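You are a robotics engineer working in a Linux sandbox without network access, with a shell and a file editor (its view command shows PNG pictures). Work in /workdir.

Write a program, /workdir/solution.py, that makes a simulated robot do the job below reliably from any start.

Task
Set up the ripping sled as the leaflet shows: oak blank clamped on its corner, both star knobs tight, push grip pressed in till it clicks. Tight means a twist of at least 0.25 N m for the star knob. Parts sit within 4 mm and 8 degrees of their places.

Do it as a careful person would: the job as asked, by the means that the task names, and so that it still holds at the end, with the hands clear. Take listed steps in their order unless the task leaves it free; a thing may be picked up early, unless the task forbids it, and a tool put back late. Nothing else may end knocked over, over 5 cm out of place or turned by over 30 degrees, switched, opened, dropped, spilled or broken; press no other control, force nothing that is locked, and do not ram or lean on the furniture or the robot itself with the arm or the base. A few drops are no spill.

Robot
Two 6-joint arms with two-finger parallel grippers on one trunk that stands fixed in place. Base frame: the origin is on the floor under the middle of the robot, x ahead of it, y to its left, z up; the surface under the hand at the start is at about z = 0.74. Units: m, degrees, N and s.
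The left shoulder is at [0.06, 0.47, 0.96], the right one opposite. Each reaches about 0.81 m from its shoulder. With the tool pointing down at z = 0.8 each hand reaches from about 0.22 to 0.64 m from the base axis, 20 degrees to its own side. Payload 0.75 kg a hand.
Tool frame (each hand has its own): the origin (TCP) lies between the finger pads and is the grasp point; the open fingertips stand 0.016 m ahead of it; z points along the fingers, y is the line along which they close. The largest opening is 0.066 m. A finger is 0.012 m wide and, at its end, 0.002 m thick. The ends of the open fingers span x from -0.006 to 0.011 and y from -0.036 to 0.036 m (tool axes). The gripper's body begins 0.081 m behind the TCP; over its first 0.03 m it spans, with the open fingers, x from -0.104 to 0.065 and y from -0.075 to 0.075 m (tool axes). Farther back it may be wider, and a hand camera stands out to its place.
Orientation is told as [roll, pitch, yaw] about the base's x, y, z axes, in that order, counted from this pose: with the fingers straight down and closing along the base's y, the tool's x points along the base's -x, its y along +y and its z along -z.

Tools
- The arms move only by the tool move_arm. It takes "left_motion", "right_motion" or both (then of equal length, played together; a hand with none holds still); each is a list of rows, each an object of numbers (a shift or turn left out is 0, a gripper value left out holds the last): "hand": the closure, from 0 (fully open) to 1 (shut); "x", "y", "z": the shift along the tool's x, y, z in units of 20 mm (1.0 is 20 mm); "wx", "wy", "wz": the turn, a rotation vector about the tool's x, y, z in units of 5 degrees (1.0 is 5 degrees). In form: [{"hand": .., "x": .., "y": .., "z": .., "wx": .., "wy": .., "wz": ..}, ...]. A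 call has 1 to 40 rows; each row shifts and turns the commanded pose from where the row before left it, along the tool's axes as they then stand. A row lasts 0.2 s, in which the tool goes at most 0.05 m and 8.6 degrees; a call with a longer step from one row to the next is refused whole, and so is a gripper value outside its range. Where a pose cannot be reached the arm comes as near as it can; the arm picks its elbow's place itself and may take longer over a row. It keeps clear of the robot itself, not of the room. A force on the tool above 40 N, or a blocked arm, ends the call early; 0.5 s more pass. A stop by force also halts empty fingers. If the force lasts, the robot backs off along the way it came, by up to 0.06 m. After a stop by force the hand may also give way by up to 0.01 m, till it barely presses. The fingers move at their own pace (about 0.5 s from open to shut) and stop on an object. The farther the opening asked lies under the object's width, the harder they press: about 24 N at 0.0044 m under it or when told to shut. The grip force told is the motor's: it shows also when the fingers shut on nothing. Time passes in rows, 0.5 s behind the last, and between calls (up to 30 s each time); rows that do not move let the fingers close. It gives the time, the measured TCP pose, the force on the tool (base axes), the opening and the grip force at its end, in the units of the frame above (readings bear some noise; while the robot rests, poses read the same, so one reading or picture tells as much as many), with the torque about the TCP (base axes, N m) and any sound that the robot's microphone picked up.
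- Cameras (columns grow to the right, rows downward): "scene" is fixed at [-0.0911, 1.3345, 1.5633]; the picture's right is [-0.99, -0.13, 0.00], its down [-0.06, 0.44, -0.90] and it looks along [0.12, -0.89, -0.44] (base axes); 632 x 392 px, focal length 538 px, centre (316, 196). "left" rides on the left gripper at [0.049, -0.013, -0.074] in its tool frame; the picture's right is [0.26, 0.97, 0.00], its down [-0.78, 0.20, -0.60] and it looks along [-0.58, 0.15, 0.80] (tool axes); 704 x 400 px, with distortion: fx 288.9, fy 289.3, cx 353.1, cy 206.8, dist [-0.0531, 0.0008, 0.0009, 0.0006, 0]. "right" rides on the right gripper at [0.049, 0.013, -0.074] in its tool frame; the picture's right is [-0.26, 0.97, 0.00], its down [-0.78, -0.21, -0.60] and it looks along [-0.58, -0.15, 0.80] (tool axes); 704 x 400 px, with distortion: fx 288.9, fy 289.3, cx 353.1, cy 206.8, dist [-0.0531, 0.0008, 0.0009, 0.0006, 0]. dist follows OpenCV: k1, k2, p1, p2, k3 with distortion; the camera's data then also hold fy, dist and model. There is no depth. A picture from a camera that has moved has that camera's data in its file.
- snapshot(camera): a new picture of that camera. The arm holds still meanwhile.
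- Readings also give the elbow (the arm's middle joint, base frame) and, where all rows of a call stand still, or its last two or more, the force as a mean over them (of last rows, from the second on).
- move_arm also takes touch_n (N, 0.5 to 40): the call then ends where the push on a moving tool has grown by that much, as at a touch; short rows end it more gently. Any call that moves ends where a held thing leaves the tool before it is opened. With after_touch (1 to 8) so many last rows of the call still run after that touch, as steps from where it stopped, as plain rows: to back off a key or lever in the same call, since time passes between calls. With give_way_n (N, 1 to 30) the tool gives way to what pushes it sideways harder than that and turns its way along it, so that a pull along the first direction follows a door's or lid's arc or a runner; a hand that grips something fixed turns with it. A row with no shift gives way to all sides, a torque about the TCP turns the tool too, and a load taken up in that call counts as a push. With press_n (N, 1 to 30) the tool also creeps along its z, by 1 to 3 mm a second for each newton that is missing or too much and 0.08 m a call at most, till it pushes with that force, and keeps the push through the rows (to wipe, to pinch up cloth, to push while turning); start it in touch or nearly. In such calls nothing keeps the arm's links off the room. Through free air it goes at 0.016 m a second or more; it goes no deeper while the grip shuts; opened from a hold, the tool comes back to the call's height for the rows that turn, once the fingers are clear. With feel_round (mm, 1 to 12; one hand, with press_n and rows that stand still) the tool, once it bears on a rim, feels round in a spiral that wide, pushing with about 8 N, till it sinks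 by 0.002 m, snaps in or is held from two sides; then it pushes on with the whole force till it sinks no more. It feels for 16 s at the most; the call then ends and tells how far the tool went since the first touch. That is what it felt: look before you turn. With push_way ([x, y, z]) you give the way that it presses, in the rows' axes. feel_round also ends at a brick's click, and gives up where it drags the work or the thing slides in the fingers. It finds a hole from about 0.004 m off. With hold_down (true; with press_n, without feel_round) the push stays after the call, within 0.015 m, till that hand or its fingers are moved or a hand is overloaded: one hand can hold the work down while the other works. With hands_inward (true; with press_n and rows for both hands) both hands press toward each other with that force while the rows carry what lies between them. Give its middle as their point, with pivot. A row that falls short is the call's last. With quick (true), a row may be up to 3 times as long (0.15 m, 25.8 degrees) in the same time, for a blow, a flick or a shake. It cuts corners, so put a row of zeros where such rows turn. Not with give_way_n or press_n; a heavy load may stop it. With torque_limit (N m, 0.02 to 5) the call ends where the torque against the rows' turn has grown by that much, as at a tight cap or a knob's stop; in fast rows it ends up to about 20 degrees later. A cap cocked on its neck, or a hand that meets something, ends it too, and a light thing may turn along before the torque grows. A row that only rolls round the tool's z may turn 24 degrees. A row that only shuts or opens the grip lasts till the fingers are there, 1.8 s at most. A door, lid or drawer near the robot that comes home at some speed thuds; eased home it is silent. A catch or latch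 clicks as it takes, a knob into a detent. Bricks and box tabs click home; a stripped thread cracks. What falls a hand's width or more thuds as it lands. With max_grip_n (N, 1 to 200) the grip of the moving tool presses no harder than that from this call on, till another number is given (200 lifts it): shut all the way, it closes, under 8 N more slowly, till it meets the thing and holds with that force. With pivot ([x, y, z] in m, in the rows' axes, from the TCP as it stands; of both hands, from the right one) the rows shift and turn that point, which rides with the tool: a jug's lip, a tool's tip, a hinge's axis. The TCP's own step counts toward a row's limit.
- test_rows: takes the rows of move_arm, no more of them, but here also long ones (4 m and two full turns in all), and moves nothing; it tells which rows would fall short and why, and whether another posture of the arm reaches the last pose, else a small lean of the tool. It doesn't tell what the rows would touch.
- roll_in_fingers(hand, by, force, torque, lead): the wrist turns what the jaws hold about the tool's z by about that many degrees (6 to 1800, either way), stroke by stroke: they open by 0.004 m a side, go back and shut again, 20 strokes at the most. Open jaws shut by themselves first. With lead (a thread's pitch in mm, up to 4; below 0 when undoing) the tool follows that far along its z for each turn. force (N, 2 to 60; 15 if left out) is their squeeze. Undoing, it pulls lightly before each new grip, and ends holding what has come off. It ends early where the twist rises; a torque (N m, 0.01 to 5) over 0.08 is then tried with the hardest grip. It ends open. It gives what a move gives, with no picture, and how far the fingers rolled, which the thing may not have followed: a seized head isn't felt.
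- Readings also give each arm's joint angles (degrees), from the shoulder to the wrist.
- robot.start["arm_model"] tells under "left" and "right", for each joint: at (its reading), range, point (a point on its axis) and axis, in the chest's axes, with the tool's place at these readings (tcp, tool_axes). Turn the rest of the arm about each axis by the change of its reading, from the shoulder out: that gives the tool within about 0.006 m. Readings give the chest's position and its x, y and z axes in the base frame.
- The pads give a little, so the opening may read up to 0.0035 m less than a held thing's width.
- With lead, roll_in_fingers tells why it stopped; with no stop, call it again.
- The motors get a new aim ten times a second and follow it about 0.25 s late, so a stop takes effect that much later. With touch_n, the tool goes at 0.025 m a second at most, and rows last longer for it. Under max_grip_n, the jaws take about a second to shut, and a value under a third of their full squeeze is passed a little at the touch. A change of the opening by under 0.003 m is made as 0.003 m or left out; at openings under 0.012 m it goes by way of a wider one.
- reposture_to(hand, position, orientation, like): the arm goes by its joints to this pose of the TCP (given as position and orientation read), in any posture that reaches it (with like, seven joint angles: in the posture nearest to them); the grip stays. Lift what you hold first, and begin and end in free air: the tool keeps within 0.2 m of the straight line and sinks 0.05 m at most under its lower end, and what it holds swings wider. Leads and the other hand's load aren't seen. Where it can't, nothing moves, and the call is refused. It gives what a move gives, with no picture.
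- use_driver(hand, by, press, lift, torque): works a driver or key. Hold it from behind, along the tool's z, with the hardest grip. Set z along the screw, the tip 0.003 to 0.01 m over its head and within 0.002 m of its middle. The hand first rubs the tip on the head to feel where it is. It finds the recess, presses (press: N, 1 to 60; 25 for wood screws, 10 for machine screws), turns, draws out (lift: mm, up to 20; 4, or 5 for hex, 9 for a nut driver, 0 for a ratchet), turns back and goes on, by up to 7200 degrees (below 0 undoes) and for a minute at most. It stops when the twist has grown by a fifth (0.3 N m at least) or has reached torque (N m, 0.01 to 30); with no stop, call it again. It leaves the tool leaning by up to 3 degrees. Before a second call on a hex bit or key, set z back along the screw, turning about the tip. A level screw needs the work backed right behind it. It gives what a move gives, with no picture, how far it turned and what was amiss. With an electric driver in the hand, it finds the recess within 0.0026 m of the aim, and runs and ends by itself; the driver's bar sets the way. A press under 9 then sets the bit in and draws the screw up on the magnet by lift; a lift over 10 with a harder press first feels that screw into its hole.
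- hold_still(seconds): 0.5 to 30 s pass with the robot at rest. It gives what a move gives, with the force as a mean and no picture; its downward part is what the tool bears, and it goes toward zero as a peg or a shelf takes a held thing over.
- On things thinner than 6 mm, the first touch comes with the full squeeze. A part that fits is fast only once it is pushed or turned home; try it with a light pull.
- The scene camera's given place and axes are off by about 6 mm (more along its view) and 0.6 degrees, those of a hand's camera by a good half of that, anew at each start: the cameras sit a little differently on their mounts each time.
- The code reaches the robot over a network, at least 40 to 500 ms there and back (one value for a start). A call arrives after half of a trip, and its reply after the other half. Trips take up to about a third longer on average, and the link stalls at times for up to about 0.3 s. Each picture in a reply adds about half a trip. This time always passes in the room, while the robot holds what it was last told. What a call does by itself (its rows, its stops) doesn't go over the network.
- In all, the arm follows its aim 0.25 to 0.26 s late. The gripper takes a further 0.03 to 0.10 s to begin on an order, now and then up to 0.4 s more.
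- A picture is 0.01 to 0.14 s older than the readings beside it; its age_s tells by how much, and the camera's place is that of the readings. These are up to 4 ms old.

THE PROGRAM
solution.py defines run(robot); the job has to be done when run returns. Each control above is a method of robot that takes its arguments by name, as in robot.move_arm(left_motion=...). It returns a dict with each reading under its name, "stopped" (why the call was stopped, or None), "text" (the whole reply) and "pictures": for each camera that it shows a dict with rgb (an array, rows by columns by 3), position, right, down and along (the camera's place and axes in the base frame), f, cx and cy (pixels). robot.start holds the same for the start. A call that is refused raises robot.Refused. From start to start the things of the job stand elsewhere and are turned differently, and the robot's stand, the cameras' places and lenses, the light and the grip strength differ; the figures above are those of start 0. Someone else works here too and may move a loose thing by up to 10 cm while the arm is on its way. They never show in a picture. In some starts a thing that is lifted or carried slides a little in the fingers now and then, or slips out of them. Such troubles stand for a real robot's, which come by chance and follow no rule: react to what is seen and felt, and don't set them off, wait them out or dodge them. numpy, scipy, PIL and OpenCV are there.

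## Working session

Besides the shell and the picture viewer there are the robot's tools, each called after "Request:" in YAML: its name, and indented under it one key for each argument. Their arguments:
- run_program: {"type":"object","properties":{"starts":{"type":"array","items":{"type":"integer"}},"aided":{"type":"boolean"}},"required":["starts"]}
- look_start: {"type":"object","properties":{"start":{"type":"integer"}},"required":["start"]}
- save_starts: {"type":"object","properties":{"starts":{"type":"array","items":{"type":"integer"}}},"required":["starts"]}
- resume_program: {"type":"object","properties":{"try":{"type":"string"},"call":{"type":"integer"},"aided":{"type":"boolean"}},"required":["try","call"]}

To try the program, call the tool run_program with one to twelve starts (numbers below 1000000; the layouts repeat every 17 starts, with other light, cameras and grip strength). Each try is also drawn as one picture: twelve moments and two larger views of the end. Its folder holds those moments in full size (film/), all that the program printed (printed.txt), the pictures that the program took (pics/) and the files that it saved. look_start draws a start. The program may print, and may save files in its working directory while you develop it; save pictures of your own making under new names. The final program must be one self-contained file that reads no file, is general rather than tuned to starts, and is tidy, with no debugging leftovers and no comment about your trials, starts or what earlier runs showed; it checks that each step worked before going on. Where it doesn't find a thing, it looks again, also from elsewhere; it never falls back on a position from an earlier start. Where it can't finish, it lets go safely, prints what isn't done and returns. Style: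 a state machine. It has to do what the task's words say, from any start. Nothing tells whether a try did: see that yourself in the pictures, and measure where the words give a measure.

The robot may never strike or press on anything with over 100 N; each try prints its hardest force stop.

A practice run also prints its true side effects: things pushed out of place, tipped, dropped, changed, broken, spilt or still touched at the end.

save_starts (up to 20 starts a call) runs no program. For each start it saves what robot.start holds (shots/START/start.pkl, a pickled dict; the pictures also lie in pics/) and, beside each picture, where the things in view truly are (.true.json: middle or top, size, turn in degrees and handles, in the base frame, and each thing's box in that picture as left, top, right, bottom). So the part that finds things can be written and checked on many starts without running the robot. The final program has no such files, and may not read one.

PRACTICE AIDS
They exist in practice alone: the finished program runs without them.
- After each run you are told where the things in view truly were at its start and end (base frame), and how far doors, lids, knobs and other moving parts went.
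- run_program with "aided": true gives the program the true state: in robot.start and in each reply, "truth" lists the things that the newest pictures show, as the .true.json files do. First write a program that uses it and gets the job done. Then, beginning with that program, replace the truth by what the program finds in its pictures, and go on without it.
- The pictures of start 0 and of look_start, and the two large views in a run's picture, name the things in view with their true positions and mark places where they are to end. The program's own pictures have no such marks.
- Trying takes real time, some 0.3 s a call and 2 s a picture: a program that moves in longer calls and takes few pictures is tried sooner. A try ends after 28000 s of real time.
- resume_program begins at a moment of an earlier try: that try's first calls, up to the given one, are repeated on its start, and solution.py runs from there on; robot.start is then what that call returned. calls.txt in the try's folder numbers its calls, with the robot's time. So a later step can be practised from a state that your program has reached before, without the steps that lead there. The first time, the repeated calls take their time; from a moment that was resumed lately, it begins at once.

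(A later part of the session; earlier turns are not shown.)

```bash
cd /workdir && cat src/j_rig.py src/k_job.py src/z_dev.py
```

```text
from i_plan import *


# ---------------------------------------------------------------- the robot at the table

TABLE = 0.74
LOOK = unit([0, -0.42, 1])
# Views of the sled and of the table round it, for the left arm: the spot from the sled's middle, the camera's
# distance, and the tool's swing, tilt and roll.
SLED_VIEWS = [(0, 0, 0.3, 0, 0, 0), (0, 0, 0.24, 30, 15, -60), (0, 0, 0.24, -30, 15, 60), (0, 0, 0.22, 0, 35, 0),
              (0, 0, 0.27, 0, 10, 100)]
TABLE_VIEWS = [(-0.18, 0.04, 0.32, 0, 0, -45), (-0.22, 0.2, 0.32, 0, -20, -20), (-0.17, 0.33, 0.32, 0, -10, 10),
               (0, 0.3, 0.32, 0, 0, 60), (0.02, 0.36, 0.32, 0, 25, 0), (0.18, 0.36, 0.32, 0, 15, 0),
               (0.18, 0.2, 0.32, 30, 15, -30), (0.17, 0, 0.32, 0, 20, -30)]
U6 = np.array([MM, MM, MM, DEG, DEG, DEG])  #dev
np.set_printoptions(precision=1, suppress=True, linewidth=200)  #dev
def say(*words):  #dev
    LOG.setdefault("text", []).append(f"[{LOG['count']}] " + " ".join(f"{w:.2f}" if isinstance(w, float) else str(w) for w in words))  #dev
def shown(tag, *items):  #dev
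    LOG["pics"][-1]["tag"] = tag; LOG["pics"][-1]["items"] += [(k.name, p) for k, p in items]  #dev


class Lost(Trouble):
    """A thing that isn't where it was thought to be."""

    def __init__(self, thing):
        super().__init__(f"the {thing.kind.name} isn't where it was")
        self.thing = thing


class Rig:
    """Both arms, what they know of the table, and the motions that the job is made of."""

    def __init__(self, robot):
        self.robot = robot
        self.arms = [Arm(robot, side) for side in ("left", "right")]
        self.table, self.gauge, self.sled, self.things = TABLE, None, None, []
        self.clutter = np.full(Space.X.shape, 0.18, np.float32)
        self.bare = np.zeros(Space.X.shape, bool)
        self.remap()

    # ------------------------------------------------------------ getting about

    def chart(self, but=None, extra=()):
        standing = [thing for thing in self.things if thing.carrier not in self.arms]
        return Space(self.table, self.clutter, self.bare, bodies(standing, but) + list(extra))

    def remap(self, but=None):
        self.space = self.chart(but)

    def load(self, arm):
        return next((thing for thing in self.things if thing.carrier is arm), None)

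    def hull(self, arm):
        """Points all over the gripper and what it holds."""
        load = self.load(arm)
        return np.vstack([BODY_SKIN, *on_fingers(FINGER_SKIN, arm.width if load else OPEN)]
                         + ([apply(load.local, load.kind.cloud[::5])] if load else []))

    def travel(self, arm, goal, width=None):
        """Goes to these joint readings, over all that stands in the way."""
        points, ways = self.hull(arm), []
        if width is not None:
            arm.hand = 1 - width / OPEN
        for lifts in sorted(itertools.product((0, 4, 8, 14, 22), repeat=2), key=sum):
            corners = [arm.q] + [q - [0, lift * DEG, 0, 0, 0, 0] for q, lift in zip((arm.q, goal), lifts) if lift] + [goal]
            poses = arm.pose(np.vstack([np.linspace(a, b, 3 + int(np.abs(a - b).max() / 0.04))
                                        for a, b in zip(corners, corners[1:])]))
            height = (poses[:, 2, :3] @ points.T).min(1) + poses[:, 2, 3] - self.table
            clear = np.minimum(self.space.clear(poses, points), height - 0.055)
            along = np.r_[0, np.cumsum(np.linalg.norm(np.diff(poses[:, :3] @ [0.08, 0, 0, 1], axis=0), axis=1))]
            need = np.minimum(np.minimum(clear[0] + 0.3 * along, clear[-1] + 0.3 * (along[-1] - along)), 0.03)
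            ways.append(((clear - need).min() - sum(lifts) * 0.05 * MM, corners))
            if (clear - need).min() > -3 * MM:
                break
        arm.move(*max(ways, key=lambda way: way[0])[1][1:])

    def park(self, arm):
        goal = arm.joints(frame(rot_z(-0.3 * arm.sign) @ DOWN, arm.shoulder + [0.27, 0.02 * arm.sign, 0.07]))[0]
        if np.abs(goal - arm.q).max() > 0.1:
            self.travel(arm, goal)

    def alone(self, arm):
        """Gets the other arm out of this one's way."""
        self.park(self.arms[1 - self.arms.index(arm)])

    def vantage(self, arm, point, distance, turn):
        """Joint readings at which the camera looks at a point from about so far, the tool turned about like this."""
        options = np.array(list(itertools.product(range(-40, 41, 10), range(-30, 51, 10), (1, 1.2, 1.45, 1.75))))
        outward = rot_z(heading(point - arm.shoulder))
        poses = np.tile(np.eye(4), (len(options), 1, 1))
        poses[:, :3, :3] = outward @ spin(1, -options[:, 1] * DEG) @ outward.T @ spin(2, options[:, 0] * DEG) @ turn
        ahead = arm.seat[:3, 3] + distance * options[:, 2:] * (arm.seat[:3, :3] @ LOOK)
        poses[:, :3, 3] = point - (poses[:, :3, :3] @ ahead[..., None])[..., 0]
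        q, spare = arm.joints(poses)
        fine = (spare > 0.01) & (arm.room(q) > 8 * DEG) & (self.space.clear(poses, self.hull(arm)) > 0.015)
        cost = (((options - [0, 0, 1]) / [20, 10, 0.12]) ** 2).sum(1)
        return q[fine][cost[fine].argmin()] if fine.any() else None

    # ------------------------------------------------------------ looking

    def look(self, arm):
        reply = self.robot.snapshot(camera=arm.side)
        LOG["count"] += 1  #dev
        LOG["pics"].append(dict(n=LOG["count"], side=arm.side, q=arm.q, w=arm.width, cam=arm.camera(), seat=arm.seat, tool=arm.pose(), truth=reply.get("truth"), tag="", items=[], jpg=cv2.imencode(".jpg", np.asarray(reply["pictures"][arm.side]["rgb"])[..., ::-1], [cv2.IMWRITE_JPEG_QUALITY, 96, cv2.IMWRITE_JPEG_SAMPLING_FACTOR, cv2.IMWRITE_JPEG_SAMPLING_FACTOR_444])[1], meta={k: v for k, v in reply["pictures"][arm.side].items() if k != "rgb"}))  #dev
        return Sight(arm, reply["pictures"][arm.side])

    def tour(self, arm, middle, views):
        """Takes these views round a point, as far as the arm can."""
        sights, side = [], -arm.sign
        for x, y, distance, swing, tilt, roll in views:
            point = middle + [x, side * y, 0]
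            turn = rot_z(heading(point - arm.shoulder) + side * swing * DEG) @ rot_y(-tilt * DEG) @ DOWN
            q = self.vantage(arm, point, distance, turn @ rot_z(side * roll * DEG))
            if q is not None:
                self.travel(arm, q)
                sights.append(self.look(arm))
        return sights

    def lock(self, sight, wide=False):
        """The sled's match in a picture, or None if it isn't plain to see."""
        cov, others = 4 * self.gauge.doubt(sight), bodies(self.things, self.sled)
        match = fit([(sight.view, sight.camera, others)], SLED.shape, self.sled.pose, cov, (5, 3, 2, 1.2, 0.8, 0.8))
        if wide or match.score < 0.68:
            match = max(match, roam(sight, self.sled.pose, cov + spread(5, 5, 0, 0, 0, 3), others), key=lambda m: m.merit)
        say("   sled", match.score, match.count, gap(self.sled.pose, match.pose) / U6)  #dev
        return match if match.score > 0.64 and match.count > 60 else None

    def fix(self, sight):
        """Corrects the sled's place and the arm's errors by a picture; gives the sled's pose as that one shows it."""
        self.gauge.loosen(0.7 * MM, 0.25 * DEG)
        match = self.lock(sight)
        if match is None:
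            return None
        shown("fix", (SLED, match.pose))  #dev
        moved = gap(self.sled.pose, match.pose)
        if norm(moved[:2]) > 4 * MM:
            self.gauge.loosen(norm(moved[:2]), abs(moved[5]))
        seen = inv(sight.camera) @ match.pose
        self.gauge.learn([(sight.arm, sight.q, seen, match.info)])
        return sight.camera @ seen

    def locate(self, thing, sights):
        """Sets a resting thing's pose by pictures from close by."""
        kind, others, prior = thing.kind, bodies(self.things, thing), thing.pose
        shifts = np.array([shift(x, y) for x in np.arange(-9, 10, 3) * MM for y in np.arange(-9, 10, 3) * MM])
        scores = scan(sights[0].view, kind.shape, inv(sights[0].camera) @ prior, inv(prior) @ shifts @ prior, 9)
        starts = [prior] + peaks(scores, shifts @ prior, 2, 4 * MM)
        match = max((lay_over(kind, start, resting(kind, start, 3, 4), sights, others, (6, 4, 2, 1.2, 0.8))
                     for start in starts), key=lambda match: match.merit)
        say("   locate", kind.name, match.score, match.count, gap(prior, match.pose) / U6)  #dev
        shown("locate", (kind, match.pose))  #dev
        if match.merit < 0.44:
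            raise Lost(thing)
        thing.place(match.pose, thing.carrier)

    def behold(self, thing, sight):
        """Sets a held thing's pose in the fingers by a picture; tells whether it was plain to see."""
        kind, others, prior = thing.kind, bodies(self.things, thing), thing.pose
        pad = inv(thing.local) @ shift(*PAD)
        cov = adjoint(pad) @ spread(1.5, 0.7, 1.5, 2, 5, 2) @ adjoint(pad).T
        slides = np.array([pad @ frame(rot_y(a * DEG), mm(x, 0, z)) @ inv(pad)
                           for a in range(-42, 43, 6) for x in range(-12, 13, 3) for z in range(-9, 13, 3)])
        scores = scan(sight.view, kind.shape, inv(sight.camera) @ prior, slides, 11, 100)
        matches = [lay_over(kind, prior @ slide, cov, [sight], others, (6, 4, 2, 1.2, 0.8, 0.8))
                   for slide in [np.eye(4)] + peaks(scores, slides, 3, 4 * MM)]
        match = max(matches, key=lambda match: match.merit + 0.04 * (match is matches[0]))
        say("   behold", kind.name, match.score, match.count, gap(prior @ pad, match.pose @ pad) / U6, [round(m.merit, 2) for m in matches])  #dev
        shown("behold", (kind, match.pose))  #dev
        if match.merit > 0.42:
            thing.place(match.pose, thing.carrier)
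        return match.merit > 0.42

    # ------------------------------------------------------------ the first look round

    def overview(self, arm):
        """A picture that shows the sled, and the sled's pose in it."""
        for x, y in ((0.48, 0), (0.45, 0.15), (0.45, -0.15), (0.6, 0), (0.35, 0)):
            for sight in self.tour(arm, np.array([x, y, self.table]), [(0, 0, 0.39, 0, 0, -45)]):
                match = find_sled(sight.mask(), self.table, spread(20, 20, 15, 4, 4, 8))
                if match.score > 0.66 and match.count > 250:
                    return sight, match.pose
        raise Trouble("the sled isn't to be seen")

    def calibrate(self):
        """Finds the sled, and from views of it, how far the arms and their cameras are from their readings."""
        sightings, taken = [], []
        for arm in self.arms:
            self.alone(arm)
            first, pose = self.overview(arm)
            if self.sled is None:
                level = frame(rot_z(heading(pose[:3, 0])), [*pose[:2, 3], self.table]) @ SLED.rests[0]
                self.gauge = Gauge(self.arms, level)
                self.sled = Thing(SLED, level, self.gauge)
                self.things = [self.sled]
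                self.clutter[np.hypot(Space.X - level[0, 3], Space.Y - level[1, 3]) < 0.33] = 0.1
                self.remap()
            sights = [first] + self.tour(arm, self.sled.pose[:3, 3], SLED_VIEWS)
            arm.seat, score = find_mount([sight.unmask().view for sight in sights[:3]], arm.width, arm.seat)
            say("mount", arm.side, score)  #dev
            count = 0
            for sight in sights:
                match = self.lock(sight.mask(), count < 3)
                if match and match.score > 0.68:
                    sightings.append((arm, sight.q, inv(sight.camera) @ match.pose, match.info))
                    self.gauge.learn(sightings, afresh=True)
                    count += 1
            if count < 3 or score < 0.55:
                raise Trouble(f"the {arm.side} camera couldn't be set by the sled")
            taken += sights + [sight.mask() for sight in self.tour(arm, self.sled.pose[:3, 3], TABLE_VIEWS)]
        for sight in taken:
            match = self.lock(sight) if all(sight.q is not q for _, q, _, _ in sightings) else None
            if match and match.score > 0.72 and match.count > 150:
                sightings.append((sight.arm, sight.q, inv(sight.camera) @ match.pose, match.info))
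        self.gauge.learn(sightings, afresh=True)
        self.gauge.anchor()
        self.table = (self.sled.pose @ inv(SLED.rests[0]))[2, 3]
        say("errors", [arm.errors[5:11] / DEG for arm in self.arms], "sled", self.sled.pose[:3, 3] / MM)  #dev
        return taken

    def take_stock(self, sights):
        """Adds the things that these pictures show and that aren't known yet."""
        for kind in KINDS:
            for ways in (kind.rests[:2 if kind is WASHER else 1], kind.rests[1:]):
                lacking = kind.count - sum(thing.kind is kind for thing in self.things)
                if lacking and ways:
                    self.things += find(kind, ways, sights, self.table, self.things, lacking)
        say("stock", [(thing.kind.name[-4:], round(getattr(thing, "merit", 0), 2)) for thing in self.things])  #dev

    def map_table(self, sights):
        """Notes what else stands on the table, and the bare table among the kit."""
        heights, bare = carve(sights, self.table, self.things)
        self.clutter = heights * ~(footprints(self.things, self.table, 0.012) & (heights < 0.03))
        among = np.zeros(heights.shape, np.uint8)
        corners = np.argwhere(footprints(self.things, self.table, 0.008))[:, ::-1].astype(np.int32)
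        cv2.fillConvexPoly(among, cv2.convexHull(corners), 1)
        self.bare = (bare | footprints(self.things[1:], self.table, 0.012)) & (cv2.dilate(among, np.ones((13, 13))) > 0)
        self.remap()

    # ------------------------------------------------------------ handling

    def opening(self, hold, tool, most):
        """The widest opening, up to so much over the part's width, at which the hand can come and go."""
        poses = np.array([shift(*hold.way_out(tool) * way) @ tool for way in mm(0, 10, 22, 35)])
        widths = np.minimum(hold.width + np.arange(most, SLACK - MM, -4 * MM), OPEN)
        return max(widths, key=lambda width: min(self.space.gripper(poses, width).min(), 4 * MM))

    def view(self, arm, thing, turn, width=None):
        """A picture of a resting thing from close by."""
        self.remap()
        q = self.vantage(arm, thing.middle, 0.165 + max(thing.kind.radius - 0.05, 0), turn)
        if q is None:
            raise Trouble(f"no way to look at the {thing.kind.name}")
        self.travel(arm, q, width)
        return self.look(arm).mask()

    def take(self, thing, hold):
        """Takes a thing up; tells False, with nothing touched, if it doesn't lie quite as the hold was planned for."""
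        arm, planned = hold.arm, thing.pose @ hold.grasp
        self.alone(arm)
        sights = [self.view(arm, thing, planned[:3, :3], OPEN)]
        self.locate(thing, sights)
        tool = thing.pose @ hold.grasp
        if norm(gap(planned, tool) / [1, 1, 1, 15, 15, 15]) > 8 * MM:
            return False
        around = self.chart(thing)
        self.space, whole = around, self.space
        width, out = self.opening(hold, tool, 24 * MM), hold.way_out(tool)
        above = max((apply(thing.pose, thing.kind.cloud) - apply(tool, PAD)) @ UP) if out[2] == 1 else 0.02
        self.space = whole
        self.travel(arm, arm.joints(shift(*out * (above + 0.02)) @ tool)[0], width)
        arm.glide(shift(*out * 0.018) @ tool)
        self.locate(thing, [self.look(arm).mask()] + sights)
        tool = thing.pose @ hold.grasp
        arm.glide(shift(*out * MM) @ tool, 0.006)
        left = arm.settle(tool, PAD, MM, 1.3 * MM)
        say("   settled", left / MM, "opening", width / MM)  #dev
        self.space = around
        self.grasp(thing, hold)
        arm.glide(shift(z=Planner.LIFT) @ arm.pose())
        self.check_grip(thing, hold)
        return True

    def grasp(self, thing, hold):
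        """Shuts the fingers on a thing, which squares it up between them."""
        arm, rested = hold.arm, thing.pose
        arm.grip(0, 4)
        say("   grip", arm.width / MM, "of", hold.least / MM, "tool moved", gap(rested @ hold.grasp, arm.pose()) / U6)  #dev
        if not hold.least - 4.5 * MM < arm.width < hold.width + 4 * MM:
            self.withdraw(hold)
            raise Trouble(f"the fingers missed the {thing.kind.name}")
        pad = shift(*PAD)
        off = gap(arm.pose() @ pad, rested @ hold.grasp @ pad) * [1, 0, 1, 0, 1, 0]
        thing.place(arm.pose() @ pad @ nudge(off) @ inv(hold.shut @ pad), arm)
        thing.seat, hold.width = None, hold.least

    def check_grip(self, thing, hold):
        if hold.arm.width < max(hold.width - 8 * MM, 4 * MM):
            raise Lost(thing)

    def withdraw(self, hold):
        """Opens the fingers and takes them off the part."""
        arm = hold.arm
        arm.sync()
        tool = arm.pose()
        arm.grip(self.opening(hold, tool, 12 * MM))
        arm.glide(shift(*hold.way_out(tool) * 0.035) @ tool, 0.01)

    def set_down(self, thing, hold, target):
        """Puts a held thing on the table."""
        arm = hold.arm
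        self.travel(arm, arm.joints(shift(z=0.035) @ target @ inv(thing.local))[0])
        self.check_grip(thing, hold)
        self.behold(thing, self.look(arm).mask())
        arm.glide(shift(z=6 * MM) @ target @ inv(thing.local), 0.008)
        arm.settle(shift(z=4 * MM) @ target @ inv(thing.local), PAD, 2 * MM, 3 * MM, 3)
        arm.glide(shift(z=-3 * MM) @ target @ inv(thing.local), 0.004)
        say("   set down", gap(target, thing.pose) / U6, arm.read("wrist_force"))  #dev
        arm.press(3)
        say("   pressed", gap(target, thing.pose) / U6, arm.read("wrist_force"))  #dev
        off = (thing.middle - apply(target, thing.kind.middle)) * [1, 1, 0]
        thing.place(shift(*off) @ target)
        self.withdraw(hold)

    def line_up(self, thing, hold, seated, height):
        """Brings a held part just so high over its seat, which is given in the sled's frame; gives that in the room."""
        arm, goal = hold.arm, self.sled.pose @ seated
        self.travel(arm, arm.joints(shift(z=height + 0.022) @ goal @ inv(thing.local))[0])
        for lower in (4 * MM, 0):
            self.check_grip(thing, hold)
            sight = self.look(arm).mask()
            self.behold(thing, sight)
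            sled = self.fix(sight)
            goal = (self.sled.pose if sled is None else sled) @ seated
            tool = shift(z=height + lower) @ goal @ inv(thing.local)
            arm.glide(tool, 0.006) if lower else None
        left = arm.settle(tool, thing.local[:3, 3], 0.5 * MM, 1.5 * MM)
        say("   lined up", left / MM)  #dev
        return goal

    def insert(self, thing, hold, seat, seated):
        """Puts a held part into its seat; tells whether it went down."""
        arm = hold.arm
        goal = self.line_up(thing, hold, seated, seat.depth + 2.5 * MM)
        arm.glide(shift(z=seat.depth - 5 * MM) @ goal @ inv(thing.local), 0.003)
        off = lambda: (inv(shift(*goal[:3, 3])) @ thing.pose)[:3, 3]
        say("   lowered", off() / MM, arm.read("wrist_force"))  #dev
        if off()[2] < seat.depth - 3 * MM:
            arm.glide(shift(z=-off()[2] - 2 * MM) @ arm.pose(), 0.005)
            say("   further", off() / MM, arm.read("wrist_force"))  #dev
        if off()[2] > 2 * MM:
            arm.press(8, feel_round=3)
        else:
            arm.press(5)
        say("   pressed", off() / MM, arm.read("wrist_force"), arm.reply["stopped"])  #dev
        return off()[2] < 3 * MM

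    def is_seated(self, arm, thing, seated):
        """Looks at a part that was let go in its seat, and notes where it truly is."""
        sight = self.view(arm, thing, arm.pose()[:3, :3])
        sled = self.fix(sight)
        goal = (self.sled.pose if sled is None else sled) @ seated
        others = bodies(self.things, thing)
        match = max((lay_over(thing.kind, start, spread(1.5, 1.5, 1.5, 3, 3, 3), [sight], others) for start in (goal, thing.pose)),
                    key=lambda match: match.merit)
        off = gap(goal, match.pose)
        say("   SEATED?", thing.kind.name, match.score, match.count, off / U6)  #dev
        shown("seated", (thing.kind, match.pose))  #dev
        if match.merit < 0.4:
            raise Lost(thing)
        thing.place(self.sled.pose @ seated @ nudge(off), self.gauge)
        return norm(off[:3]) < 3.2 * MM and norm(off[3:]) < 7 * DEG
from j_rig import *


# ---------------------------------------------------------------- the job

def pair(kind, x, y, z, depth):
    return [Seat(kind, x, side * y, z, depth) for side in (1, -1)]


def leaflet():
    """The leaflet's steps in their order, each with its seats."""
    return [pair(VEE, -32, 70, -8, 8), pair(STOP, -32, 129, -14, 14), [Seat(GRIP, 38, 0, -12.8, 13)],
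            pair(POST, 44, 70, -13, 13), [Seat(BLANK, -32, 0, 29, 30, 45)], pair(BAR, 10, 70, 50, 26),
            pair(WASHER, 10, 70, 66, 10), pair(KNOB, 10, 70, 68, 9)]


class Job:
    """The state machine. Each state is a method that gives the next one."""

    def __init__(self, robot):
        self.rig, self.steps = Rig(robot), leaflet()
        self.thing = self.seat = self.plan = None
        self.troubles, self.tries = 0, 0

    def run(self, state):
        while state:
            say(state.__name__.upper(), self.thing and self.thing.kind.name, "t", round(max(a.reply["clock"] for a in self.rig.arms)))  #dev
            keep(self, state)  #dev
            try:
                state = state()
            except Trouble as trouble:
                say("TROUBLE", trouble)  #dev
                self.trouble = trouble
                state = self.recover

    def survey(self):
        rig = self.rig
        for arm in rig.arms:
            arm.sync()
        sights = rig.calibrate()
        rig.take_stock(sights)
        rig.map_table(sights)
        return self.choose

    def open_seats(self):
        for step in self.steps:
            seats = [seat for seat in step if not seat.done]
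            if seats:
                return seats
        return []

    def spots(self, space):
        cells = np.argwhere(space.open[::12, ::12] > 0.016) * 12
        return np.c_[Space.X[tuple(cells.T)], Space.Y[tuple(cells.T)]]

    def choose(self):
        rig, seats = self.rig, self.open_seats()
        if not seats or seats[0].kind is KNOB:
            return self.finish
        kind = seats[0].kind
        loose = [thing for thing in rig.things if thing.kind is kind and thing.seat is None]
        if not loose:
            seats[0].done = True
            say("SKIP none", kind.name)
            return self.choose
        planners = {thing: Planner(rig.arms, rig.chart(thing), rig.sled.pose, kind) for thing in loose}
        holds = {thing: planners[thing].holds(thing.pose, kind.alike, Planner.LIFT) for thing in loose}
        plans = {(thing, seat): planners[thing].direct(holds[thing], seat) for thing in loose for seat in seats}

        def cost(thing, seat):
            rest = [min(plan.cost, 12) for (other, twin), plan in plans.items() if other is not thing and twin is not seat]
            return min(plans[thing, seat].cost, 12) + 0.99 * sum(rest) + 0.01 * norm(thing.middle - apply(rig.sled.pose, seat.pose[:3, 3]))

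        self.thing, self.seat = min(plans, key=lambda key: cost(*key))
        self.plan, planner = plans[self.thing, self.seat], planners[self.thing]
        if self.plan.cost > 8:
            ways = holds[self.thing] or planner.skewed(self.thing.pose)
            if ways:
                self.plan = min(self.plan, planner.indirect(ways, self.seat, self.spots(planner.space), []), key=lambda plan: plan.cost)
        if self.plan.hold is None:
            say("SKIP noplan", kind.name)
            self.seat.done, self.thing.seat = True, self.seat
            return self.choose
        tilt = lambda T: round(math.degrees(math.acos(min(1, -T[2, 2]))))  #dev
        say("PLAN", kind.name, self.thing.middle / MM, self.plan.hold.arm.side, "tilt", tilt(self.thing.pose @ self.plan.hold.grasp), ">" if self.plan.seat else "~", tilt(self.plan.target @ self.plan.hold.grasp), "pad", apply(self.plan.hold.grasp, PAD) / MM, "cost", float(self.plan.cost), "to", self.plan.target[:3, 3] / MM)  #dev
        self.tries = 0
        return self.fetch

    def fetch(self):
        if not self.rig.take(self.thing, self.plan.hold):
            return self.choose
        return self.insert if self.plan.seat else self.set_down

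    def set_down(self):
        self.rig.set_down(self.thing, self.plan.hold, self.plan.target)
        return self.choose

    def insert(self):
        rig, thing, hold, seat = self.rig, self.thing, self.plan.hold, self.plan.seat
        if not self.tries:
            self.seated = inv(rig.sled.pose) @ self.plan.target
        self.tries += 1
        if not rig.insert(thing, hold, seat, self.seated) and self.tries < 3:
            hold.arm.glide(shift(z=0.02) @ hold.arm.pose())
            return self.insert
        if thing.kind is GRIP:
            for force in (14, 22, 30):
                hold.arm.press(force)
                say("   click?", force, gap(self.plan.target, thing.pose) / U6, hold.arm.read("wrist_force"), hold.arm.reply["text"][-200:], [k for k in hold.arm.reply if not k.startswith(("left", "right"))])
                if "click" in hold.arm.reply["text"]:
                    break
        thing.place(thing.pose, rig.gauge)
        rig.withdraw(hold)
        if rig.is_seated(hold.arm, thing, self.seated):
            say("OK", thing.kind.name)
        else:
            say("BAD", thing.kind.name)
        thing.seat, seat.done = seat, True
        return self.choose

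    def recover(self):
        self.troubles += 1
        if self.troubles > 4 or self.thing is None:
            return None
        for arm in self.rig.arms:
            arm.sync()
            if self.rig.load(arm):
                self.rig.load(arm).place(shift(0, 0, 0.5))
                arm.grip(OPEN)
        self.plan.hold.arm.glide(shift(z=0.05) @ self.plan.hold.arm.pose())
        self.seat.done, self.thing.seat = True, self.seat
        return self.choose

    def finish(self):
        for arm in self.rig.arms:
            self.rig.park(arm)


def run(robot):
    job = Job(robot)
    return debug(job, robot)  #dev
    job.run(job.survey)
import pickle, io, time, traceback, os  #dev
ALL = {kind.name: kind for kind in KINDS + [SLED]}  #dev
RESUME = None  #dev
class Saver(pickle.Pickler):  #dev
    def persistent_id(self, o):  #dev
        if isinstance(o, Kind): return o.name  #dev
        if isinstance(o, (Space, Trouble, Sight)): return "none"  #dev
        if o is LOG["robot"]: return "robot"  #dev
        if o is LOG.get("clutter") or o is LOG.get("bare"): return "clutter" if o is LOG["clutter"] else "bare"  #dev
class Loader(pickle.Unpickler):  #dev
    def persistent_load(self, name): return ALL.get(name) or LOG.get(name)  #dev
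    def find_class(self, module, name): return globals()[name] if name in globals() and name[0].isupper() else super().find_class(module, name)  #dev
def flat(o):  #dev
    return type(o).__name__, o.__dict__  #dev
def rebuild(name):  #dev
    return globals()[name].__new__(globals()[name])  #dev
def keep(job, state):  #dev
    import sys, types  #dev
    module = sys.modules.setdefault(Job.__module__, types.ModuleType(Job.__module__)); module.__dict__.update({k: v for k, v in globals().items() if isinstance(v, type)})  #dev
    LOG["clutter"], LOG["bare"] = job.rig.clutter, job.rig.bare  #dev
    f = io.BytesIO(); Saver(f).dump(job); LOG.setdefault("keeps", {})[LOG["count"]] = (state.__name__, f.getvalue())  #dev
def debug(job, robot):  #dev
    LOG["robot"] = robot; state = job.survey; t0 = time.process_time()  #dev
    if RESUME:  #dev
        old = pickle.load(open(f"/workdir/runs/{RESUME[0]}/log.pkl", "rb")); LOG.update(clutter=old["clutter"], bare=old["bare"], count=RESUME[1])  #dev
        name, data = old["keeps"][RESUME[1]]; job = Loader(io.BytesIO(data)).load(); job.rig.remap(); state = getattr(job, RESUME[2] if len(RESUME) > 2 else name)  #dev
    try:  #dev
        job.run(state)  #dev
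    except Exception:  #dev
        say("CRASH", traceback.format_exc())  #dev
    finally:  #dev
        say("END cpu", round(time.process_time() - t0), "t", round(max(a.reply["clock"] for a in job.rig.arms)))  #dev
        del LOG["robot"]; pickle.dump(LOG, open("log.pkl", "wb")); open("log.txt", "w").write("\n".join(LOG["text"]) + "\n")  #dev
        print("\n".join(line[:150] for line in LOG["text"] if any(w in line for w in ("TROUBLE", "CRASH", "END", "SKIP", "BAD"))))  #dev
```

```bash
cd /workdir && cat x4.py jl.py show.py build.py dev.py t3.py
```

```text
import pickle
def run(robot):
    a=Arm(robot,'left'); a.sync(); marks={}
    T=frame(rot_z(-.4)@DOWN,(.50,.28,.90)); a.move(a.joints(T)[0]); a.grip(0); marks['ramp']=LOG['count']
    for s,n in((1,16),(-1,26),(1,26)):
        for i in range(n):
            d=s*np.array([.06,.14,.08,.08,.08,.08])*DEG; a.play([a.aim+d/2,a.aim+d])
    marks['still']=LOG['count']
    for i in range(4): a.play([a.aim]*2)
    marks['dither']=LOG['count']
    for s,n in((-1,14),(1,14)):
        for i in range(n):
            d=s*np.array([.06,.14,.08,.08,.08,.08])*DEG; w=np.array([.25,1.1,.45,.3,.35,.3])*DEG; b=a.aim+d
            a.play([b+w*1.6,b+w*1.6,b-w*1.3,b-w*1.3,b+w,b+w,b-w*.7,b-w*.7,b+w*.4,b])
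    marks['down']=LOG['count']
    a.glide(frame(T[:3,:3],(.50,.28,.775))); a.glide(frame(T[:3,:3],(.50,.28,.74)),.004,touch_n=6); a.sync()
    base=a.aim.copy(); P=a.chain(a.q); J=np.array([(a.chain(a.q+1e-5*d)-P)[:3,3] for d in np.eye(6)])/1e-5
    K=np.array([43,265,227,10,37,10.]); marks['press']=LOG['count']
    for F in(4,8,12,16,20):
        t=J@[0,0,-F]; b=base+t/K+np.sign(t)*FRICTION*(np.abs(t)>.3); a.play([(a.aim+b)/2,b,b,b,b])
    marks['poke']=LOG['count']
    for j,amp in((0,1.5),(2,.7),(3,2),(4,1.5),(5,2)):
        for s in(.5,1,-.5,-1,0):
            c=b+np.eye(6)[j]*amp*s*DEG; a.play([(a.aim+c)/2,c,c,c,c])
    a.play([(a.aim+base)/2,base]); a.glide(T)
    LOG['marks']=marks; pickle.dump(LOG,open('log.pkl','wb'))
from dev import *
from f_arm import *
np.set_printoptions(precision=2,suppress=True,linewidth=220,floatmode='fixed',sign=' ')
class R:
    def __init__(s,n): s.start=pickle.load(open(f'shots/{n%17}/start.pkl','rb'))
def calls(run):
    log=pickle.load(open(f'runs/{run}/log.pkl','rb')); r=R(int(run.split('start')[1])); arms={h:Arm(r,h) for h in('left','right')}
    for c in log['calls']:
        h=c['side']; a=arms[h]; T=a.chain(c['q']); J=np.array([np.r_[(a.chain(c['q']+1e-5*d)-T)[:3,3],rotvec(a.chain(c['q']+1e-5*d)[:3,:3]@T[:3,:3].T)] for d in np.eye(6)])/1e-5
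        c['J']=J; c['tau']=-J@np.r_[c['reply'].get(h+'_mean force',c['reply'][h+'_wrist_force']),c['reply'][h+'_ft_torque']]; c['slack']=np.degrees(c['aim']-c['q']+c['sag']); c['ja']=np.array(c['reply'][h+'_joint angles'])[JOINTS]
    return log['calls']
if __name__=='__main__':
  a,b=int(sys.argv[2]),int(sys.argv[3]); last={}
  for c in calls(sys.argv[1]):
    h=c['side']
    if a<=c['n']<=b and h in last:
        p=last[h]; D=np.degrees
        print(c['n'],h[0],c['tag'][:4],'da',D(c['aim']-p['aim']).clip(-9.99,9.99),'dq',D(c['q']-p['q']).clip(-9.99,9.99),'s',c['slack'],'t',c['tau'],c['reply'].get('heard',''))
    last[h]=c
    if c['n']==b: print(c['ja'])
"""show.py RUN n1,n2,tag,... [cols] [scale] [crop]"""
from dev import *
from e_parts import *
K={k.name:k for k in KINDS+[SLED]}
log=pickle.load(open('runs/'+sys.argv[1]+'/log.pkl','rb'))
tags=sys.argv[2].split(','); ims=[]; first=min(c['n'] for c in log['calls']+log['pics'])-1
import glob
for d in log['pics']:
    if d['tag'] in tags or str(d['n']) in tags:
        if 'jpg' in d: bgr=cv2.imdecode(d['jpg'],1)
        else:
            import json
            f=min(glob.glob(f"runs/{sys.argv[1]}/pics/*_{d['side']}.json"),key=lambda f:norm(np.array(json.load(open(f))['position'])-d['meta']['position'])); bgr=cv2.imread(f[:-4]+'png')
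        v=View(dict(d['meta'],rgb=bgr[...,::-1])); v.free=free_pixels(v,d['seat'],d['w'])
        im=draw(v,[(K[k].shape,inv(d['cam'])@P) for k,P in d['items']] if 'raw' not in tags else [],float(sys.argv[4]) if len(sys.argv)>4 else 1,.65,eval(sys.argv[5]) if len(sys.argv)>5 else (100,0,604,300))
        cv2.putText(im,f"{d['n']} {d['tag']}",(5,18),0,.6,(0,0,255),2); ims.append(im)
mont(ims,'v/a.png',int(sys.argv[3]) if len(sys.argv)>3 else 3)
"""python build.py [final] [lastletter extra.py ...]: lines ending in #dev are dropped from the final build"""
import sys,glob,re
args=sys.argv[1:]; final=bool(args) and args[0]=='final'; args=args[final:]
out=[]
files=sorted(glob.glob('/workdir/src/[a-z]_*.py'))
if args: files=[f for f in files if f.split('/')[-1][0]<=args[0]]+args[1:]
for f in files:
    s=open(f).read(); s=re.sub(r'^from [a-z]_\w+ import \*\n+','',s)
    if final: s='\n'.join(l for l in s.split('\n') if not l.rstrip().endswith('#dev'))
    out.append(s.strip('\n'))
open('/workdir/solution.py','w').write('\n\n\n'.join(out)+'\n')
import sys,pickle,time
sys.path.insert(0,'/workdir/src')
from d_hand import *
from mont import mont
np.set_printoptions(precision=2,suppress=True,linewidth=200)
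U6=np.array([MM,MM,MM,DEG,DEG,DEG])
def given(pic):
    R=np.array([pic['right'],pic['down'],pic['along']]).T; u,_,v=np.linalg.svd(R); return frame(u@v,pic['position'])
def readpose(d,h):
    return frame(Rotation.from_euler('xyz',d[h+'_orientation'],degrees=True).as_matrix()@np.diag([-1.,1,-1]),d[h+'_position'])
def draw(view,items,scale=2,gam=0.7,crop=None,mask=False):
    im=(255*(view.rgb[...,::-1]/255.)**gam).astype(np.uint8)
    if mask: im[view.free==0]=im[view.free==0]//2+np.array([60,0,0],np.uint8)
    im=cv2.resize(im,None,fx=scale,fy=scale,interpolation=cv2.INTER_CUBIC)
    for k,(sh,T) in enumerate(items):
        P,_=sh.outlines(inv(T)[:3,3]); C=apply(T,P); uv=view.pixels(C); ok=view.shows(uv)&(C[:,2]>0.02)
        for j,(s2,T2) in enumerate(items):
            if j!=k: Ti=inv(T2); ok[ok]&=~s2.hides(apply(Ti,C[ok]),Ti[:3,3])
        for u in uv[ok]: cv2.circle(im,tuple(np.rint(((u+.5)*scale-.5)*16).astype(int).tolist()),10,[(0,255,0),(255,255,0),(0,255,255),(255,0,255)][k%4],-1,cv2.LINE_AA,4)
    if crop is not None:
        x0,y0,x1,y1=crop; im=im[max(0,int(y0*scale)):int(y1*scale),max(0,int(x0*scale)):int(x1*scale)]
    return im
def ortho(view,cam,x0,x1,y0,y1,z,res):
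    X,Y=np.meshgrid(np.arange(x1,x0,-res),np.arange(y1,y0,-res),indexing='ij'); C=apply(inv(cam),np.stack([X,Y,X*0+z],-1)); uv=view.pixels(C)
    ok=view.shows(uv)&(C[...,2]>.02)&(np.hypot(C[...,0],C[...,1])<1.8*C[...,2])
    return cv2.remap(view.rgb,uv.astype(np.float32),None,cv2.INTER_CUBIC)*ok[...,None],ok
def views_of(D):
    out=[]
    for d in D['views']:
        v=View(d['pic']); v.free=free_pixels(v,d['seat'],d['w']); out.append((v,d['cam']))
    return out
from dev import *
from i_plan import *
K={k.name:k for k in KINDS+[SLED]}
class R:
    def __init__(s,n): s.start=pickle.load(open(f'shots/{n}/start.pkl','rb'))
def two(k,x,y,z,d): return [Seat(k,x,s*y,z,d) for s in(1,-1)]
STEPS=[two(VEE,-32,70,-8,8),two(STOP,-32,129,-14,14),[Seat(GRIP,38,0,-12.8,13)],two(POST,44,70,-13,13),[Seat(BLANK,-32,0,29,30,45)],two(BAR,10,70,50,26),two(WASHER,10,70,66,10),two(KNOB,10,70,68,9)]
tl=lambda T:round(math.degrees(math.acos(min(1,-T[2,2]))))
for n in map(int,sys.argv[1:]):
    W=pickle.load(open(f'v/world{n}.pkl','rb')); things=[Thing(K[k],p) for k,p in W['things']]; sled=things[0].pose; r=R(n); arms=[Arm(r,h) for h in('left','right')]
    H=W['H']*~(footprints(things,.74,.012)&(W['H']<.03)); fp=footprints(things,.74,.008); hull=np.zeros(H.shape,np.uint8); cv2.fillConvexPoly(hull,cv2.convexHull(np.argwhere(fp)[:,::-1].astype(np.int32)),1)
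    bare=(W['bare']|footprints(things[1:],.74,.012))&(cv2.dilate(hull,np.ones((13,13)))>0); t0=time.time(); txt=''
    for seats in STEPS:
        seats=list(seats); kind=seats[0].kind; txt+=' |'+kind.name[-4:]
        for it in range(7):
            if not seats: break
            loose=[t for t in things if t.kind is kind and t.seat is None]
            if not loose: txt+=' none'; break
            P={}; D={}
            for t in loose:
                pl=Planner(arms,Space(.74,H,bare,bodies(things,t)),sled,kind); hs=pl.holds(t.pose,kind.alike,.045); P[t]=pl,hs
                for s in seats: D[t,s]=pl.direct(hs,s)
            c=lambda t,s:min(D[t,s].cost,12)+sum(min(min(D[t2,s2].cost,12) for t2 in loose if t2 is not t) for s2 in seats if s2 is not s and len(loose)>1)*.999
            t,s=min(D,key=lambda k:c(*k)+1e-3*norm(k[0].middle-apply(sled,k[1].pose[:3,3]))); p=D[t,s]; pl,hs=P[t]
            if not hs: hs=pl.skewed(t.pose); txt+=' SKEW'
            if p.cost>8 and hs:
                g=np.argwhere(pl.space.open[::12,::12]>.016)*12; spots=np.c_[Space.X[g[:,0],g[:,1]],Space.Y[g[:,0],g[:,1]]]
                p2=pl.indirect(hs,s,spots,[])
                if p2.cost<p.cost: p=p2
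            if p.hold is None: txt+=f' NOPLAN({len(hs)})'; t.seat=s; t.pose=sled@s.pose; seats.remove(s); continue
            txt+=f" {p.hold.arm.side[0].upper()}{tl(t.pose@p.hold.grasp)}{'>' if p.seat else '~'}{tl(p.target@p.hold.grasp)}:{p.cost:.0f}"
            t.pose=p.target
            if p.seat is s: t.seat=s; seats.remove(s)
    print(n,f'{time.time()-t0:.0f}s',txt)
```

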